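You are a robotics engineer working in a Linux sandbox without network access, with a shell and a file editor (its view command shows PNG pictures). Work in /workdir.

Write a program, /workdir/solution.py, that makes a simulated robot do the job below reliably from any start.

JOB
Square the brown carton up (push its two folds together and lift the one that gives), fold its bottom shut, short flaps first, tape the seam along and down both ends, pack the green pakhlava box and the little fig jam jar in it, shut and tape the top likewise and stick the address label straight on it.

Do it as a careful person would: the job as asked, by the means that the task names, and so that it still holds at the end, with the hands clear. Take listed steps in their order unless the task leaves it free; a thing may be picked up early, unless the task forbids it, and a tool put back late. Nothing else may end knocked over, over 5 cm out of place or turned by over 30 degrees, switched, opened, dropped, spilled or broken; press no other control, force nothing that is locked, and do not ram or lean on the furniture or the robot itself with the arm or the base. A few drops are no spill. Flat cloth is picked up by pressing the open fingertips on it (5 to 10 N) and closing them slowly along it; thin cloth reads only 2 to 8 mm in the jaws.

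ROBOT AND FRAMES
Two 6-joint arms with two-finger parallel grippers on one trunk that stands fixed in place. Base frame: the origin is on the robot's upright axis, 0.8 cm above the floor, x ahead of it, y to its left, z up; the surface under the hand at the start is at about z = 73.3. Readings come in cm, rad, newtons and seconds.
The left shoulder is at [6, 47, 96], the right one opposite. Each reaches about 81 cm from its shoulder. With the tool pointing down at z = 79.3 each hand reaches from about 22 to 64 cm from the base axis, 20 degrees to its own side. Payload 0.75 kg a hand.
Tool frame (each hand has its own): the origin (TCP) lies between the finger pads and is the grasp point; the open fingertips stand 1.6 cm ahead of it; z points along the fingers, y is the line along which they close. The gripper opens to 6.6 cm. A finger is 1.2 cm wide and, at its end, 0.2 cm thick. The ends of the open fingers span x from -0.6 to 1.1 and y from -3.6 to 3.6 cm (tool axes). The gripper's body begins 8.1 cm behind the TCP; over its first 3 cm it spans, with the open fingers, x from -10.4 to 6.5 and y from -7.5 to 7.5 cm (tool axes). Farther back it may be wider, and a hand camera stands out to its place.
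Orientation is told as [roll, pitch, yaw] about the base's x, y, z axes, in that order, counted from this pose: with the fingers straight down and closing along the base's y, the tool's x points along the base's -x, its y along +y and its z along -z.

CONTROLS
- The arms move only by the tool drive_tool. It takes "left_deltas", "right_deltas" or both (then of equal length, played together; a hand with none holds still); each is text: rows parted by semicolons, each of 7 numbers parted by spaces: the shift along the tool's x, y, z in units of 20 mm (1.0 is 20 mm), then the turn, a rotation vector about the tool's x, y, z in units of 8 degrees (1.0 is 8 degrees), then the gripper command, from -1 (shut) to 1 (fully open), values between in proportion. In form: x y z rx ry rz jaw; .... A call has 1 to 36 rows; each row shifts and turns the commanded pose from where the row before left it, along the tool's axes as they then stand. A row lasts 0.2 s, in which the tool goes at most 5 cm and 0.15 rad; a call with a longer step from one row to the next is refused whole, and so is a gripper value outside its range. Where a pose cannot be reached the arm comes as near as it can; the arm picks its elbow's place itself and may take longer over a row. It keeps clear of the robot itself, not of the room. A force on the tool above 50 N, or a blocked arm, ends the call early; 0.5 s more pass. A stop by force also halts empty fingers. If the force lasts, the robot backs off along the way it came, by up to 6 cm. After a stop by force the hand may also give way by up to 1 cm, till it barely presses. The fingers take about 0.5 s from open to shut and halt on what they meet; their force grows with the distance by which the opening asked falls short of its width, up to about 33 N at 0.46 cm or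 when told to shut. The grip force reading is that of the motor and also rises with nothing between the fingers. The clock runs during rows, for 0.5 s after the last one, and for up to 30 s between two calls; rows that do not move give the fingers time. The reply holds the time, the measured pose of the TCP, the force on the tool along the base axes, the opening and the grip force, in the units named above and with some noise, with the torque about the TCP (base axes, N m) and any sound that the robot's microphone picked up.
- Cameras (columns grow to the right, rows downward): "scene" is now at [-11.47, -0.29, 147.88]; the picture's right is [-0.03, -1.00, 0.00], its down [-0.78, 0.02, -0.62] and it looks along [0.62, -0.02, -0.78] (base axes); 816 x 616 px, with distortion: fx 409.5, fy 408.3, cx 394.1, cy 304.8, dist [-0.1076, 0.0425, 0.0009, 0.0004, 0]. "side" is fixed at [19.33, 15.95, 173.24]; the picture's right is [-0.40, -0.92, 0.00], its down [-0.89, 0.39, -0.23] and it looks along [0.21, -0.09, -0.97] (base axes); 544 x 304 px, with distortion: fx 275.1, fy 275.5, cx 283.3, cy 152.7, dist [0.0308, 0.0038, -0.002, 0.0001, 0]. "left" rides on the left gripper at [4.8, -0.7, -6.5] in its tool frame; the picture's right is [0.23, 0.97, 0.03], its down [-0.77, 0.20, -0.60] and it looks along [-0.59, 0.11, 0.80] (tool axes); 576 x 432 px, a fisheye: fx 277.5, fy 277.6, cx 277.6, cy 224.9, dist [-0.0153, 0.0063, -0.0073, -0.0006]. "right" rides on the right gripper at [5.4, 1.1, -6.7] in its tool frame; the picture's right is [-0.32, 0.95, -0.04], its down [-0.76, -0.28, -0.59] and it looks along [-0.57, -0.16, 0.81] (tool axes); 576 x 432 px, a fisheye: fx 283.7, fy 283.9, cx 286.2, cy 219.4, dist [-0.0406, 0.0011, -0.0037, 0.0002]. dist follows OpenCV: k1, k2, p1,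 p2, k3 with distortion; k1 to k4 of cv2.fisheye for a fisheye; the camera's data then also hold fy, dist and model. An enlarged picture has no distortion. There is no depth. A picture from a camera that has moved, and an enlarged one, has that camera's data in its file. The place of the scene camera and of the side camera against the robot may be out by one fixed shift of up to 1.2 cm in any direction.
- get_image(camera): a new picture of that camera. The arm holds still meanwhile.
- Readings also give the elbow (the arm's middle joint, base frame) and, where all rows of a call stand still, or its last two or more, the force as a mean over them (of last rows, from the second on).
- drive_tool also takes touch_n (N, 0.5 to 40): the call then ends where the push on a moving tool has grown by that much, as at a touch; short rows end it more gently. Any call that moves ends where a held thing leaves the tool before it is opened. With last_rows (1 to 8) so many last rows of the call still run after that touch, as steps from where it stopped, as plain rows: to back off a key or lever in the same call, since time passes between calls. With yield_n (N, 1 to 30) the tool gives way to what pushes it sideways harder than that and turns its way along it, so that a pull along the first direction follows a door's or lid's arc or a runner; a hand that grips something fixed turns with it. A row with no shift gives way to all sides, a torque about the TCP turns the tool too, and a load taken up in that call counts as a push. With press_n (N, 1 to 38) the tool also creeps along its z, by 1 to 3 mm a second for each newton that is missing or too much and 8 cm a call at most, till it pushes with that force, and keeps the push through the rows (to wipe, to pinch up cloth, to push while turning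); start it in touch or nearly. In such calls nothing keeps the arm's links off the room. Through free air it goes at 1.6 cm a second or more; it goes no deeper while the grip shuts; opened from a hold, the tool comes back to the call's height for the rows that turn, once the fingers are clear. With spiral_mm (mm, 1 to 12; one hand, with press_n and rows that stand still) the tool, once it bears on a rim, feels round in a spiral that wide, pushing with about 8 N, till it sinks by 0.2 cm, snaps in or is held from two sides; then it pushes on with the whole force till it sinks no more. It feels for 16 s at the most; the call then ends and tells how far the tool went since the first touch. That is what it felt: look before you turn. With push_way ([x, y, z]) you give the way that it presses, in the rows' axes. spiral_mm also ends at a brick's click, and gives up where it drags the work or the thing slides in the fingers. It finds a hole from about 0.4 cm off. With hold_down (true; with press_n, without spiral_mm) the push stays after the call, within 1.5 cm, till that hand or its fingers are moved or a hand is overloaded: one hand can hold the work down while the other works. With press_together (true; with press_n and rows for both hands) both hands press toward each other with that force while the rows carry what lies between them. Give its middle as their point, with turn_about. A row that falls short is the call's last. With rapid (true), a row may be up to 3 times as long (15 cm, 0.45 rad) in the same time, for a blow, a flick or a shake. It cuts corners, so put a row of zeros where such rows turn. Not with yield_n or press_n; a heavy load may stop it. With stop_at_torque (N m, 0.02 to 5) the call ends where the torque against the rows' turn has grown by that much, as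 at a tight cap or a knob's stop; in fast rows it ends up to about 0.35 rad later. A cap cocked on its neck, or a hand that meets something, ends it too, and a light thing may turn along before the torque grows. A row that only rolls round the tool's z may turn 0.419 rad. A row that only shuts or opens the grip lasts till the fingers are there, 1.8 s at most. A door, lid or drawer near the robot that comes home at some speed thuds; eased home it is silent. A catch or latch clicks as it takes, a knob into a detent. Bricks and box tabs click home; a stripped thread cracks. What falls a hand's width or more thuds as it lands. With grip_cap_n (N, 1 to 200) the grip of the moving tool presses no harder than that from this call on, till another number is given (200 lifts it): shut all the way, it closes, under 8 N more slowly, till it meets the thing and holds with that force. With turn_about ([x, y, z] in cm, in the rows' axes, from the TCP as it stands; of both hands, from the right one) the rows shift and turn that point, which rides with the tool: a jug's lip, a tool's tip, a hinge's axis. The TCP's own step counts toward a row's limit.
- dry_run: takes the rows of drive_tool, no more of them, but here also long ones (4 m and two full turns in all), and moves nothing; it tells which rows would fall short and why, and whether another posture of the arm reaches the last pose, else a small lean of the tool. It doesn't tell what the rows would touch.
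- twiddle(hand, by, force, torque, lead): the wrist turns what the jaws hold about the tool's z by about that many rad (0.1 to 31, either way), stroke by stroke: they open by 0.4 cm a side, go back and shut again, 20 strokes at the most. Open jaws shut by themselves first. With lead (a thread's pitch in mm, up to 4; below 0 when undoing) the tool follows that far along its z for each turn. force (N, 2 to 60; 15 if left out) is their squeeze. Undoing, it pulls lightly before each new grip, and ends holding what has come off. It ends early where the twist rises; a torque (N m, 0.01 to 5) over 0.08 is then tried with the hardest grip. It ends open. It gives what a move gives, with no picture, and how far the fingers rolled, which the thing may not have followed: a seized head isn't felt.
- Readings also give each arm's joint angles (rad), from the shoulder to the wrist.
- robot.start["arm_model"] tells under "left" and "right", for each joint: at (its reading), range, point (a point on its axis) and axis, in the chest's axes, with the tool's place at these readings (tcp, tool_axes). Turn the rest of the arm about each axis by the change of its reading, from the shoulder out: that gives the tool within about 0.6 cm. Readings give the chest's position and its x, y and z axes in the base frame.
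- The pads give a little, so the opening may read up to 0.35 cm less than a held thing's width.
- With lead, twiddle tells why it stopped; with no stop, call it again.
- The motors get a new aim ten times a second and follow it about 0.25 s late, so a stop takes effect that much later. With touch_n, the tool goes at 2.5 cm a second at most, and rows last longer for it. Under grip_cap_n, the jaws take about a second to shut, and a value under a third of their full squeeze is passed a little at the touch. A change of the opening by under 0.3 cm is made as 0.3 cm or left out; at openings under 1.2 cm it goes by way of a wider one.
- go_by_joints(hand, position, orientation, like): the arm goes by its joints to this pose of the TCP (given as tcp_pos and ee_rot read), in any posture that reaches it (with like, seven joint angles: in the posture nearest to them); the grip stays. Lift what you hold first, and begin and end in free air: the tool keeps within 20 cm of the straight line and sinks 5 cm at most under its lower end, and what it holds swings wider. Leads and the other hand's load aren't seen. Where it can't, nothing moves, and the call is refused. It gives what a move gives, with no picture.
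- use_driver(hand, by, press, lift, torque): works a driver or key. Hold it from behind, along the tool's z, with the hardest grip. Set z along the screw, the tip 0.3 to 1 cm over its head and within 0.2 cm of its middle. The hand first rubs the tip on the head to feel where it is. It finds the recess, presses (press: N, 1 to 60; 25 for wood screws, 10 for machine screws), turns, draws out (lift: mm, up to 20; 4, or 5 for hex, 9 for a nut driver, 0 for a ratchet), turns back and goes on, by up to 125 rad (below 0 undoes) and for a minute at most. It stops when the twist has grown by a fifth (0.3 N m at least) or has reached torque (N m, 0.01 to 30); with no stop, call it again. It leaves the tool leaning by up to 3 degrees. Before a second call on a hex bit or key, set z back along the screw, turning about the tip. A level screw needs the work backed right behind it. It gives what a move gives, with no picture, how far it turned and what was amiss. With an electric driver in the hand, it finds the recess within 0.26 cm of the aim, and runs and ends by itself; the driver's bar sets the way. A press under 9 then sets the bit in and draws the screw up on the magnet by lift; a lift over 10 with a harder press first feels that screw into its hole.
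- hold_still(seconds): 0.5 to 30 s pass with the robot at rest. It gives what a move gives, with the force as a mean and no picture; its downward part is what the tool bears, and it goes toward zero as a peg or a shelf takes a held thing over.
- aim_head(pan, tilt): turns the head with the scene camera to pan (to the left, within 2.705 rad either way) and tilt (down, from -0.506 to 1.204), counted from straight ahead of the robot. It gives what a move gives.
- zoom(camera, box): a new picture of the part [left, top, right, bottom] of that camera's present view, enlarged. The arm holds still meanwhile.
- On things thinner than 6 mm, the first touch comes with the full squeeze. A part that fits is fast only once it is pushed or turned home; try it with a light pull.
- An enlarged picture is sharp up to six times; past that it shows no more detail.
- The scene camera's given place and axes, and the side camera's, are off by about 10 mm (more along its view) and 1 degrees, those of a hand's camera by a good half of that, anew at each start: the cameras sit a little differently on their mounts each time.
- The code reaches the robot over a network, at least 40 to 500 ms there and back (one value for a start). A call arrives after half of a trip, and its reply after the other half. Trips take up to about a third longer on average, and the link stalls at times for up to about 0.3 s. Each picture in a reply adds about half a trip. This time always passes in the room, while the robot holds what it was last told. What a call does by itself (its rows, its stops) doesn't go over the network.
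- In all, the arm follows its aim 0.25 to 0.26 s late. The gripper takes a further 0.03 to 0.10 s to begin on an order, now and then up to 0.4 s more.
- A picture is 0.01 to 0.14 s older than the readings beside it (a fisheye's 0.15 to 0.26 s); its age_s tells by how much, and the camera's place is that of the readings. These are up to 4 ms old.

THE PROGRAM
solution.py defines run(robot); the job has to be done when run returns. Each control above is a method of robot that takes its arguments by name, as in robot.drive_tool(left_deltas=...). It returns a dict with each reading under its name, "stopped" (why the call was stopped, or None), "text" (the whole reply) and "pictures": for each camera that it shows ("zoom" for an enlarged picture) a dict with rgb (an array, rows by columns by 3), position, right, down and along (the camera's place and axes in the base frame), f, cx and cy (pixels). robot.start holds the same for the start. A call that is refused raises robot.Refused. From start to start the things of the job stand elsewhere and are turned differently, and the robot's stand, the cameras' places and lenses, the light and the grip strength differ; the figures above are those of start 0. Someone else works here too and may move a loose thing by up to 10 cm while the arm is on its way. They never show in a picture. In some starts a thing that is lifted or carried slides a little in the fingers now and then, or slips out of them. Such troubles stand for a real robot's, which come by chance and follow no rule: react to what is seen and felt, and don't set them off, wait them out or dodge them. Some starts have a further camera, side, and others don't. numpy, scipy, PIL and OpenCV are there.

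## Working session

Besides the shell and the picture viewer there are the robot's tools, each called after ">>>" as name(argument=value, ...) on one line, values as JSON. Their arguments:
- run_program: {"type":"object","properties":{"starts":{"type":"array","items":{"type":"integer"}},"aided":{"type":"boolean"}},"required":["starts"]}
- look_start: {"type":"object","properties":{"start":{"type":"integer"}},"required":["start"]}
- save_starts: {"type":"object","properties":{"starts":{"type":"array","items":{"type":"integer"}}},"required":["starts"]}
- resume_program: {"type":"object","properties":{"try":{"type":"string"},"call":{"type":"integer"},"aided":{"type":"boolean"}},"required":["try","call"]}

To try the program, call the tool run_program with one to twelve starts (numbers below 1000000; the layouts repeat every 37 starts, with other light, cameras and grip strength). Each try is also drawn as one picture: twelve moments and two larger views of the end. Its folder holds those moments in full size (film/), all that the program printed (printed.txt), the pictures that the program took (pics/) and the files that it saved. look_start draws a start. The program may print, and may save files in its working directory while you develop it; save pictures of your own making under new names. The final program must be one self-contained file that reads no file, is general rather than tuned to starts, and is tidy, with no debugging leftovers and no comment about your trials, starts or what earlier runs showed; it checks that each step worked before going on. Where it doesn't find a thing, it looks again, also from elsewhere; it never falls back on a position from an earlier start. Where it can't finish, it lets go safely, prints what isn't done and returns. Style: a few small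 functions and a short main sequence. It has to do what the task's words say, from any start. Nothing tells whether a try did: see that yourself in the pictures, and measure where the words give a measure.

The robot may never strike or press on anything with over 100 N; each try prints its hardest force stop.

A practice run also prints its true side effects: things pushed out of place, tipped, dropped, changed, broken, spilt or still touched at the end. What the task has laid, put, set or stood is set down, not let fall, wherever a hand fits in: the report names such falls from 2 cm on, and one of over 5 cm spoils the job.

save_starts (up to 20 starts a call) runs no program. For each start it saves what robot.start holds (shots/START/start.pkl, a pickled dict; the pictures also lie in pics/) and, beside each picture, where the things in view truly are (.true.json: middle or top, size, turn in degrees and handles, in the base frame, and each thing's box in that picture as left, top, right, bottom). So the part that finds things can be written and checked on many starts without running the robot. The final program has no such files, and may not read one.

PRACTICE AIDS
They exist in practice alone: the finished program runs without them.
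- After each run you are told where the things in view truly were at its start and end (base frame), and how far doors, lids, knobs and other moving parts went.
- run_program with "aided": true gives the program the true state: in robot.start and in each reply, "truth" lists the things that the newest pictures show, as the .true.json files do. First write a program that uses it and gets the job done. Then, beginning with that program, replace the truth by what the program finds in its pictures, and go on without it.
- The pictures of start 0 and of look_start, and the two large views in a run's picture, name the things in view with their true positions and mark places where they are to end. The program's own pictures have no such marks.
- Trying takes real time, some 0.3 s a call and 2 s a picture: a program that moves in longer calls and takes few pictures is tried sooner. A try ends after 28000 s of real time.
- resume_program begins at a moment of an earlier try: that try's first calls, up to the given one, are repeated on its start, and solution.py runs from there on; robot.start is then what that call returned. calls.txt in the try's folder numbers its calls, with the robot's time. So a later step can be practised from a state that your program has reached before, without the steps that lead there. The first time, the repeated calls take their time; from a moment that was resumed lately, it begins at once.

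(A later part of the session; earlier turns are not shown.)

```bash
cd /workdir && sed -n 1280,1689p solution.py
```

```text
    def at_flap(k, angles):
        return shift(y=k * (job.angle - 92) / 7) @ at_short_flap(k, np.array(angles))

    arms = job.arms
    fetch_back(job)
    close_in(job, CARTON, lambda _: pair(job.rim, lambda k: above(at_flap(k, [-25, 50, 110]), 4), AJAR))
    rim = job.rim
    arms.glide(pair(rim, lambda k: [shift(z=1) @ at_flap(k, -20), at_flap(k, -5)]))
    arms.insist(pair(rim, lambda k: at_flap(k, [12, 30, 50, 70, 90, 112, 112])))
    arms.wait(6)
    arms.glide(pair(rim, lambda k: [*at_flap(k, [85, 50]), shift(-3 * k, 0, 7) @ at_flap(k, 45)]))
    confirm_flaps(job, SHORT_FLAPS, 70)


def crease_long_flap(job, k):
    """The left hand turns a long flap in by its edge; for the first, the right hand holds the short flaps down."""
    def to_flap(_):
        ways = {LEFT: Way(job.rim @ pinching_long_flap(k, [rest, rest, 35, 75], [6, 0, 0, 0]), 5)}
        return {RIGHT: Way(job.rim @ on_short_flaps(np.interp(rest, [-15, 0], [0, 1.2])), WIDE_OPEN), **ways} if k > 0 else ways

    def let_go(angle):
        arms.move(LEFT, rim @ pinching_long_flap(k, angle, [0, 0, 0, 7]), [0, 2, 2, 2])

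    arms, index = job.arms, 2 if k > 0 else 3
    rest = job.upper_flaps[index]
    if job.failures and k > 0:
        fold_short_flaps(job)
    ways, rim = close_in(job, CARTON, to_flap), job.rim
    if k > 0:
        arms.glide({RIGHT: ways[RIGHT]}, speed=7)
    arms.move(LEFT, ways[LEFT].poses[:2])
    arms.grip(LEFT, 0)
    arms.move(LEFT, rim @ pinching_long_flap(k, np.linspace(rest, 35, 6)), speed=4)
    jammed = norm(difference(arms[LEFT].pose, arms[LEFT].at)[3:]) > 4
    if jammed:
        let_go(rest)
    if k > 0:
        arms.move(RIGHT, ways[RIGHT].poses[1::-1])
    if jammed:
        raise Trouble("a long flap jammed on the short ones")
    arms.move(LEFT, rim @ pinching_long_flap(k, [45, 55, 65, 75]), speed=4)
    arms.wait(4)
    arms.move(LEFT, rim @ pinching_long_flap(k, 60))
    let_go(45)
    job.angle, job.upper_flaps[SHORT_FLAPS] = 90, 88
    confirm_flaps(job, index, 40)


def shut_long_flaps(job):
    """Presses both long flaps flat at once."""
    arms = job.arms
    close_in(job, CARTON, lambda _: pair(job.rim, lambda k: above(at_long_flap(k, np.array([15, 90])), 3), 0))
    rim = job.rim
    arms.glide(pair(rim, lambda k: at_long_flap(k, 20)))
    arms.insist(pair(rim, lambda k: at_long_flap(k, np.array([45, 60, 75, 88, 88]))))
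    arms.wait(6)
    gap = max(place(arm.at - rim)[Z] for arm in arms.values())
    arms.glide(pair(rim, lambda k: [at_long_flap(k, 55), inward(k, -5.5 - 2.5 * k, 3 * k, 8, 50)]), speed=7)
    job.upper_flaps[LONG_FLAPS] = 52
    arms.move(RIGHT, rim @ inward(-1, END + 3, 0, 12, 50), speed=17)
    if gap > 2.5:
        raise Trouble("the long flaps did not go flat")


def grip_handle(job, poses, force=200):
    arm = job.arms[RIGHT]
    job.arms.move(RIGHT, poses, speed=7)
    if place(arm.at - arm.pose)[Z] > 1.5 or not 1.5 < job.arms.grip(RIGHT, 0, force) < 4:
        raise Trouble("the fingers missed the tape gun's handle")


def tip_gun_back(job, frame):
    poses = frame @ spin(X, [0, 0, -24, -48]) @ aim(-7.5, -2.9, 0.8, 0, 75, 180) @ shift(z=[-9, 0, 0, 0])
    job.travel({RIGHT: Way(poses, WIDE_OPEN)})
    grip_handle(job, poses[:2])
    job.arms.move(RIGHT, poses[2:], speed=4)
    job.note(GUN, frame @ shift(y=4.4))


def hoist_gun_back(job, frame, flip):
    """Lifted loosely by its handle's end, the gun swings to hang, and can then be laid in its place either way up."""
    dips, rolls = np.array(grid(np.arange(45, 140, 10), (0, 180)))[..., None]
    up = frame @ aim([-12, -12, -9, 0], -1.8 * cos(flip), [9, 1, 18, 32], 0, dips, rolls)
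    down = job.gun_places[-1] @ aim([-8, -3, -1, -4, -8, -10], -1.8, [32, 32, 24, 19, 11, 1.7], 0, [85, 50, 50, 55, 60, 65], rolls + flip)
    blocks = [PLATFORM, *job.limits, *job.blocks(GUN, CARTON)]
    best = roomiest(room(RIGHT, shift()[None], up, blocks, WIDE_OPEN), room(RIGHT, shift()[None], down, job.limits))
    job.travel({RIGHT: Way(up[best], WIDE_OPEN)})
    grip_handle(job, up[best, :2], 16)
    job.arms.move(RIGHT, up[best, 2:], speed=5)
    job.travel({RIGHT: Way(down[best])})
    job.arms.move(RIGHT, down[best], speed=5)
    job.note(GUN, job.gun_places[-1])


def right_gun(job):
    """Makes the tape gun fit to be taken if a fall has left it on its edge, upside down or hard to get at."""
    lie, frame = find_fallen_gun(job)
    if lie is ON_EDGE:
        tip_gun_back(job, frame)
    elif lie is UPSIDE_DOWN or room(RIGHT, frame @ spin(Z, [-15, 0, 15]), TO_GUN, [PLATFORM, *job.limits]).max() < 0:
        hoist_gun_back(job, frame, 180 * (lie is UPSIDE_DOWN))
    else:
        return
    job.arms.grip(RIGHT, 5.5)
    rise(job, 0, RIGHT, back=10)


def take_gun(job):
    arms = job.arms
    if not arms[RIGHT].load.name:
        if job.failures:
            right_gun(job)
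        ways = close_in(job, GUN, lambda gun: {RIGHT: Way(gun @ TO_GUN, 5.5)})
        job.gun_places = job.gun_places or [job.things[GUN].frame]
        grip_handle(job, ways[RIGHT].poses)
        arms[RIGHT].load = Load(GUN, job.things.pop(GUN), GUN_GRIP, 0.55, GUN_BALLS, ROLLER)
        job.travel({RIGHT: Way(moved(arms[RIGHT].pose, [0, 0, 19, 0, -55, 0]))})  # held flat, it would droop in the fingers


def set_down(job, hand, frame):
    """Puts what the hand holds back on the table."""
    arms, load = job.arms, job.arms[hand].load
    poses = above(shift(z=0.2) @ frame @ (GUN_GRIP if load.name == GUN else load.grip), 10)
    job.travel({hand: Way(poses)})
    arms.move(hand, poses)
    arms[hand].load, job.things[load.name] = NO_LOAD, load.thing._replace(frame=frame)
    arms.grip(hand, min(arms[hand].opening + 2.8, WIDE_OPEN))
    rise(job, 0, hand, back=10)


def lay_gun(job, frame):
    take_gun(job)
    set_down(job, RIGHT, frame)
    offset = difference(find(job, GUN), frame)
    if norm(offset[:3]) > 3 or norm(offset[3:]) > 18:
        raise Trouble("the tape gun did not come to lie in its place")


def move_gun_aside(job):
    """Lays the tape gun aside if it is in the right hand's way."""
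    def spare(guns):
        return clearance(balls_at(inv(guns), balls), GUN_PARTS)

    gun = job.gun_places[0] if job.gun_places else job.things[GUN].frame
    poses = [*job.carton @ at_fold(-1, [FOLD + 1.5, FOLD - 2], 0), *tumbling(RIGHT, job.work_spot[None])[0]]
    balls = np.vstack(balls_at(np.array(poses), hand_balls(AJAR)))
    if spare(gun) < 1:
        aside, yaw = grid(np.arange(18), np.arange(-30, 61, 10))
        spots = shift(*place(gun)) @ spot(0, -aside, 0, yaw)
        goal = spots[roomiest(spare(spots), room(RIGHT, spots, TO_GUN, job.limits, WIDE_OPEN), 3 - aside / 5 - abs(yaw - yaw_of(gun)) / 60,
                              clearance(balls_at(spots, GUN_BALLS), job.limits + job.blocks(CARTON)))]
        lay_gun(job, goal)
        job.gun_places.append(goal)


def lay_tape(job):
    """Up the right end wall, along the seam and down the left end wall, where the blade cuts it."""
    def roll(stations, speed=4):
        push = np.array(stations)[:, 3:] @ seam[:3, [X, Z]].T
        arms.glide({RIGHT: Way(seam @ gun_at(stations) @ arm.load.grip, push=push),
                    LEFT: Way([arms[LEFT].pose] * len(push), push=18 * DOWN - push * (0.5, 0.5, 0))}, speed)
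        return place(inv(seam) @ arm.at @ arm.nose)[[X, Z]] - stations[-1][:2]  # how far off the carton keeps the roller

    def to_seam(_):
        return {RIGHT: Way(job.rim @ gun_at(TAPE_START + TAPE_OVER + TAPE_ALONG + TAPE_ROUND) @ arm.load.grip),
                LEFT: Way(job.rim @ above(ON_SEAM, 7), WIDE_OPEN)}

    arms, arm = job.arms, job.arms[RIGHT]
    close_in(job, CARTON, to_seam)
    for slide, droop in ((0, 50), (2.5, 20)):
        find_gun_in_hand(job, slide, droop)
        job.travel(to_seam(job.carton))
    arms.move(LEFT, job.rim @ above(ON_SEAM, 6), push=np.outer([0, 18], DOWN), speed=6)
    seam = job.rim @ shift(y=(0, 0, 0.8, -0.8, 0)[job.failures])
    seam = seam @ shift(0.7 * roll(TAPE_START, 3)[0])
    roll(TAPE_UP, 3)
    arms.snaps = 0
    roll(TAPE_OVER, 1.2)
    seam = seam @ shift(z=roll(TAPE_ON)[1])
    arms.move(LEFT, job.rim @ [shift(-3, 0, 5) @ ON_SEAM, shift(-2, 1.5, 5.5) @ BESIDE_SEAM, BESIDE_SEAM], 5, np.outer([0, 0, 18], DOWN))
    job.upper_flaps[:] = 90
    for stations, drift in ((TAPE_ALONG, -0.3), (TAPE_ROUND, 0)):
        seam = seam @ shift(y=-0.8 * roller_beside_seam(job) - drift)
        roll(stations)
    roll(np.add(TAPE_DOWN, (0, 0, 0, job.failures, 0)), 1.5)
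    in_one_piece, arms.snaps = not arms.snaps, 0
    for station in TAPE_CUT:
        roll([station])
        if arms.snaps:
            break
    roll(TAPE_OFF, 6)
    arms.move(LEFT, job.rim @ shift([-2, -5], [1.5, 3], 5.5) @ BESIDE_SEAM)
    return in_one_piece


def tape_seam(job):
    if not job.arms[RIGHT].load.name:
        fetch_back(job)
    take_gun(job)
    in_one_piece = lay_tape(job)
    attempt(job, lay_gun, job.gun_places[0 if job.stance == TOP_UP else -1])
    check_tape(job)
    if not in_one_piece:
        raise Trouble("the tape tore on the way")


def spread_long_flaps(job):
    """Bends the long top flaps outward to make way for the hand."""
    arms = job.arms
    arms.glide(close_in(job, CARTON, lambda _: pair(job.rim, lambda k: above(inside_long_flap(k, 20), 6), 0)))
    arms.insist(pair(job.rim, lambda k: inside_long_flap(k, np.array([-10, -20, -30, -38]))))
    arms.wait(4)
    arms.glide(pair(job.rim, lambda k: above(inside_long_flap(k, 0), 6)[::-1]))
    job.upper_flaps[LONG_FLAPS] = -17
    if not is_spread(job):
        raise Trouble("the long flaps did not stay spread")


def slide_to(job, goal):
    """Pushes the carton along its length with the open fingers of one hand, which also turn it as wanted."""
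    distance = place(inv(find(job, CARTON)) @ goal)[X]
    if abs(distance) > 1.5:
        hand, other = HANDS if distance > 0 else HANDS[::-1]
        k = SIDES[hand]
        poses = inward(k, -k * (END + np.array([3.4, 1.9, 0.4, 3.4])), 0, [15, 8.7, 8.7, 15], 49)
        job.park(other)
        close_in(job, CARTON, lambda carton: {hand: Way(carton @ poses, WIDE_OPEN)})
        end = goal @ shift(y=place(inv(goal) @ job.carton)[Y])
        job.arms.move(hand, np.array([job.carton, job.carton, end, end]) @ poses, speed=6)
        job.carton = end
        if abs(place(inv(find(job, CARTON)) @ end)[X]) > 3:
            raise Trouble("the carton did not slide to its place")


def take_item(job, name):
    """One finger goes down beside the thing and feels up to it; then the hand rights itself and the other passes it."""
    def to_item(frame):
        width, grip = job.things[name].size[Y], item_grip(name, job.things[name].size)
        turn, side = grid((0, 180) if name == BOX else np.arange(0, 360, 15), (-1, 1))
        finger = shift(y=side * WIDE_OPEN / 2)[:, None]
        gaps, tilts = np.array([1.2, 1.2, 0, 0, (WIDE_OPEN - width) / 2]), np.array([22, 22, 22, 0, 0])
        pivots = shift(0, side[:, None] * (width / 2 + gaps), place(grip)[Z] + np.array([3.7, 0, 0, 0, 0]))
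        poses = frame @ spin(Z, turn)[:, None] @ pivots @ spin(X, -side[:, None] * tilts) @ shift(z=-place(grip)[Z]) @ inv(finger) @ grip
        others = [PLATFORM, *BODY, *job.blocks(CARTON, *set(job.things) - {name})]
        twist = abs(postures(LEFT, poses[:, -1])[0][0][:, [3, 5]]).sum(1)
        best = roomiest(*(room(LEFT, poses[:, i], shift(), others, WIDE_OPEN) for i in range(5)), 4 - twist / 40)
        return {LEFT: Way(poses[best], WIDE_OPEN)}

    arms = job.arms
    arms.glide(close_in(job, name, to_item), speed=5)
    size = job.things[name].size
    if abs(arms.grip(LEFT, 0, 6 if name == BOX else 20) - size[Y]) > 0.9:
        raise Trouble(f"the fingers missed the {name}")
    balls = np.array([(x * (size[X] - size[Y]) / 2, 0, size[Z] / 2, 3.3) for x in (-1, 0, 1)])
    arms[LEFT].load = Load(name, job.things.pop(name), item_grip(name, size), 0.15, balls)
    rise(job, 9, LEFT)


def move_jar_aside(job):
    """Sets the jar down farther to the left if it crowds the place for the carton."""
    arm = job.arms[LEFT]
    if clearance(footprint(job.pack_spot, END, SIDE), job.blocks(JAR)) < 2:
        take_item(job, JAR)
    if arm.load.name:
        x, y, yaw = grid(np.arange(32, 50, 2), np.arange(18, 42, 2), np.arange(-75, 1, 15))
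        spots, others = spot(x, y, job.table, yaw), [PLATFORM, *BODY, *job.blocks(BOX, LABEL)]
        set_down(job, LEFT, spots[roomiest(room(LEFT, spots, [arm.load.grip], others, WIDE_OPEN), clearance(footprint(spots, 4, 4), others),
                                           from_edge(job, spots) - 4, 4 - abs(y - 27) / 6 - abs(yaw + 30) / 30)])
        find(job, JAR)
    choose_spots(job)


def put_in(job, name):
    arms, thing = job.arms, job.arms[LEFT].load.thing
    lead = np.array([1, 1, 0.8, 0, 0]) * (2 if name == BOX else -1.5)
    poses = shift(lead, 0, [21, 14, 8, 4.5, 0]) @ SEATS[name] @ spin(Y, [-16, -11, -5, 0, 0]) @ item_grip(name, thing.size)
    ways = close_in(job, CARTON, lambda carton: {LEFT: Way(carton @ poses)})
    arms.glide(ways, speed=6)
    arms[LEFT].load, job.things[name] = NO_LOAD, thing
    arms.grip(LEFT, WIDE_OPEN)
    arms.move(LEFT, ways[LEFT].poses[::-1])


def pack(job, name):
    if not job.arms[LEFT].load.name and not (job.failures and is_packed(job, name)):
        take_item(job, name)
    if job.arms[LEFT].load.name:
        put_in(job, name)
    if not is_packed(job, name):
        raise Trouble(f"the {name} does not show in the carton")
    del job.things[name]


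def take_label(job):
    """Pinches the label where it overhangs its feeder and draws it off."""
    def to_label(label):
        grips = LABEL_PINCH @ aim(0, 0, 0, np.arange(-30, -9, 5), 22, -90)
        best = roomiest(room(LEFT, label @ grips, shift(z=[0, -4]), [PLATFORM, *BODY, *job.blocks(CARTON)], 3),
                        room(LEFT, label @ drawn[1] @ grips, shift(), BODY),
                        room(LEFT, job.rim @ LABEL_LAYING[1] @ grips, shift(), job.blocks(CARTON)),
                        room(LEFT, job.rim @ LABEL_SEAT @ grips, shift()))
        back = shift(*-4 * grips[best, :2, Z])
        return {LEFT: Way(label @ shift(y=0.3 * job.failures) @ above([back, shift()], 5) @ grips[best], 3)}

    arms, drawn = job.arms, shift(0, [-2.5, -5, -2], [0.8, 5, 15])
    ways = close_in(job, LABEL, to_label)
    label = job.things[LABEL]
    grip = inv(label.frame) @ ways[LEFT].poses[-1]
    arms.glide(ways, speed=6)
    arms.grip(LEFT, 0)
    arms.move(LEFT, label.frame @ drawn @ grip, speed=5)
    if not feeder_is_bare(job):
        raise Trouble("the fingers missed the label")
    arms[LEFT].load = Load(LABEL, label, grip, 0, np.array([(0, 0, -1, 4), (0, 2, -3, 4)]))


def lay_label(job):
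    """The label's end hangs down, so it is laid on backward, trailing. The right hand tacks it before the left one lets go."""
    arms, laying = job.arms, LABEL_LAYING @ job.arms[LEFT].load.grip
    close_in(job, CARTON, lambda _: {LEFT: Way(job.rim @ laying), RIGHT: Way(job.rim @ on_label(16, 0, 8), 3)})
    arms.move(LEFT, job.rim @ laying, speed=3)
    arms.move(RIGHT, job.rim @ on_label(2.5, 0.5, [4.5, 0]), push=np.outer([0, 6], DOWN))
    arms.move(LEFT, job.rim @ shift(z=0.5) @ laying[-1] @ shift(z=[0, 0, 0, 0, -7]), 1.3, speed=3)
    arms[LEFT].load = NO_LOAD


def press_label(job):
    """Dabs the label down all over, as wiping would drag the carton along."""
    xs, ys, heights = grid((3.2, 0, -3.2), (1.6, -1.6), (2, 0, 0, 2))
    rise(job, 5, back=3)
    job.park(LEFT)
    job.arms.glide(close_in(job, CARTON, lambda _: {RIGHT: Way(job.rim @ on_label(xs, ys, heights), 3, np.outer(heights == 0, 5 * DOWN))}), 5)
    check_label(job, LABEL_SEAT)


# ------------------------------------------------------------------ the job


def back_off(job):
    """After a mishap: takes note of what has slipped out, and frees the hands from the work."""
    for hand, arm in job.arms.items():
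        if arm.lost_load:
            job.things[arm.load.name], arm.load = arm.load.thing, NO_LOAD
        if not arm.load.name and arm.opening > arm.jaw + 0.15:
            with suppress(Trouble):
                job.arms.grip(hand, min(arm.opening + 2, WIDE_OPEN))
    for hand in HANDS:
        with suppress(Trouble):
            rise(job, 5, hand, back=5)


def attempt(job, step, *arguments):
    """Does the step, and again where it goes wrong."""
    troubles = []
    for job.failures in range(5):
        try:
            return step(job, *arguments)
        except (Trouble, job.robot.Refused) as trouble:
            troubles.append(trouble)
            back_off(job)
    raise Trouble(troubles[0])


def give_up(job):
    """Puts back what the hands hold and takes them clear."""
    for hand, arm in job.arms.items():
        with suppress(Trouble, job.robot.Refused):
            if arm.load.name:
                set_down(job, hand, arm.load.thing.frame)
            job.park(hand)


def shutting(end):
    return [(f"fold the {end}'s short flaps", fold_short_flaps),
            (f"crease the {end}'s far flap", crease_long_flap, 1),
            (f"crease the {end}'s near flap", crease_long_flap, -1),
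            (f"press the {end} shut", shut_long_flaps),
            (f"tape the {end}", tape_seam)]


STEPS = [("match the camera to the arms", get_ready),
         ("find the things", survey),
         ("make room for the left hand", move_jar_aside),
         ("make room for the right hand", move_gun_aside),
         ("square the carton up", square_up),
         ("stand it bottom up", turn_to, BOTTOM_UP),
         *shutting("bottom"),
         ("lay it on its side", turn_to, TOP_NEAR),
         ("stand it upright", turn_to, TOP_UP),
         ("slide it toward the goods", lambda job: slide_to(job, job.pack_spot)),
         ("open it wide", spread_long_flaps),
         (f"pack the {BOX}", pack, BOX),
         (f"pack the {JAR}", pack, JAR),
         ("slide it back", lambda job: slide_to(job, job.work_spot)),
         *shutting("top"),
         ("take the label", take_label),
         ("lay it on the carton", lay_label),
         ("press it down", press_label)]


def run(robot):
    job = Job(robot)
    for done, (_, *step) in enumerate(STEPS):
        try:
            attempt(job, *step)
        except Trouble as trouble:
            give_up(job)
            print(f"Stopped: {trouble}. Not done: {'; '.join(name for name, *_ in STEPS[done:])}.")
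            return
    print("The carton is packed, taped at both ends and labelled.")
```

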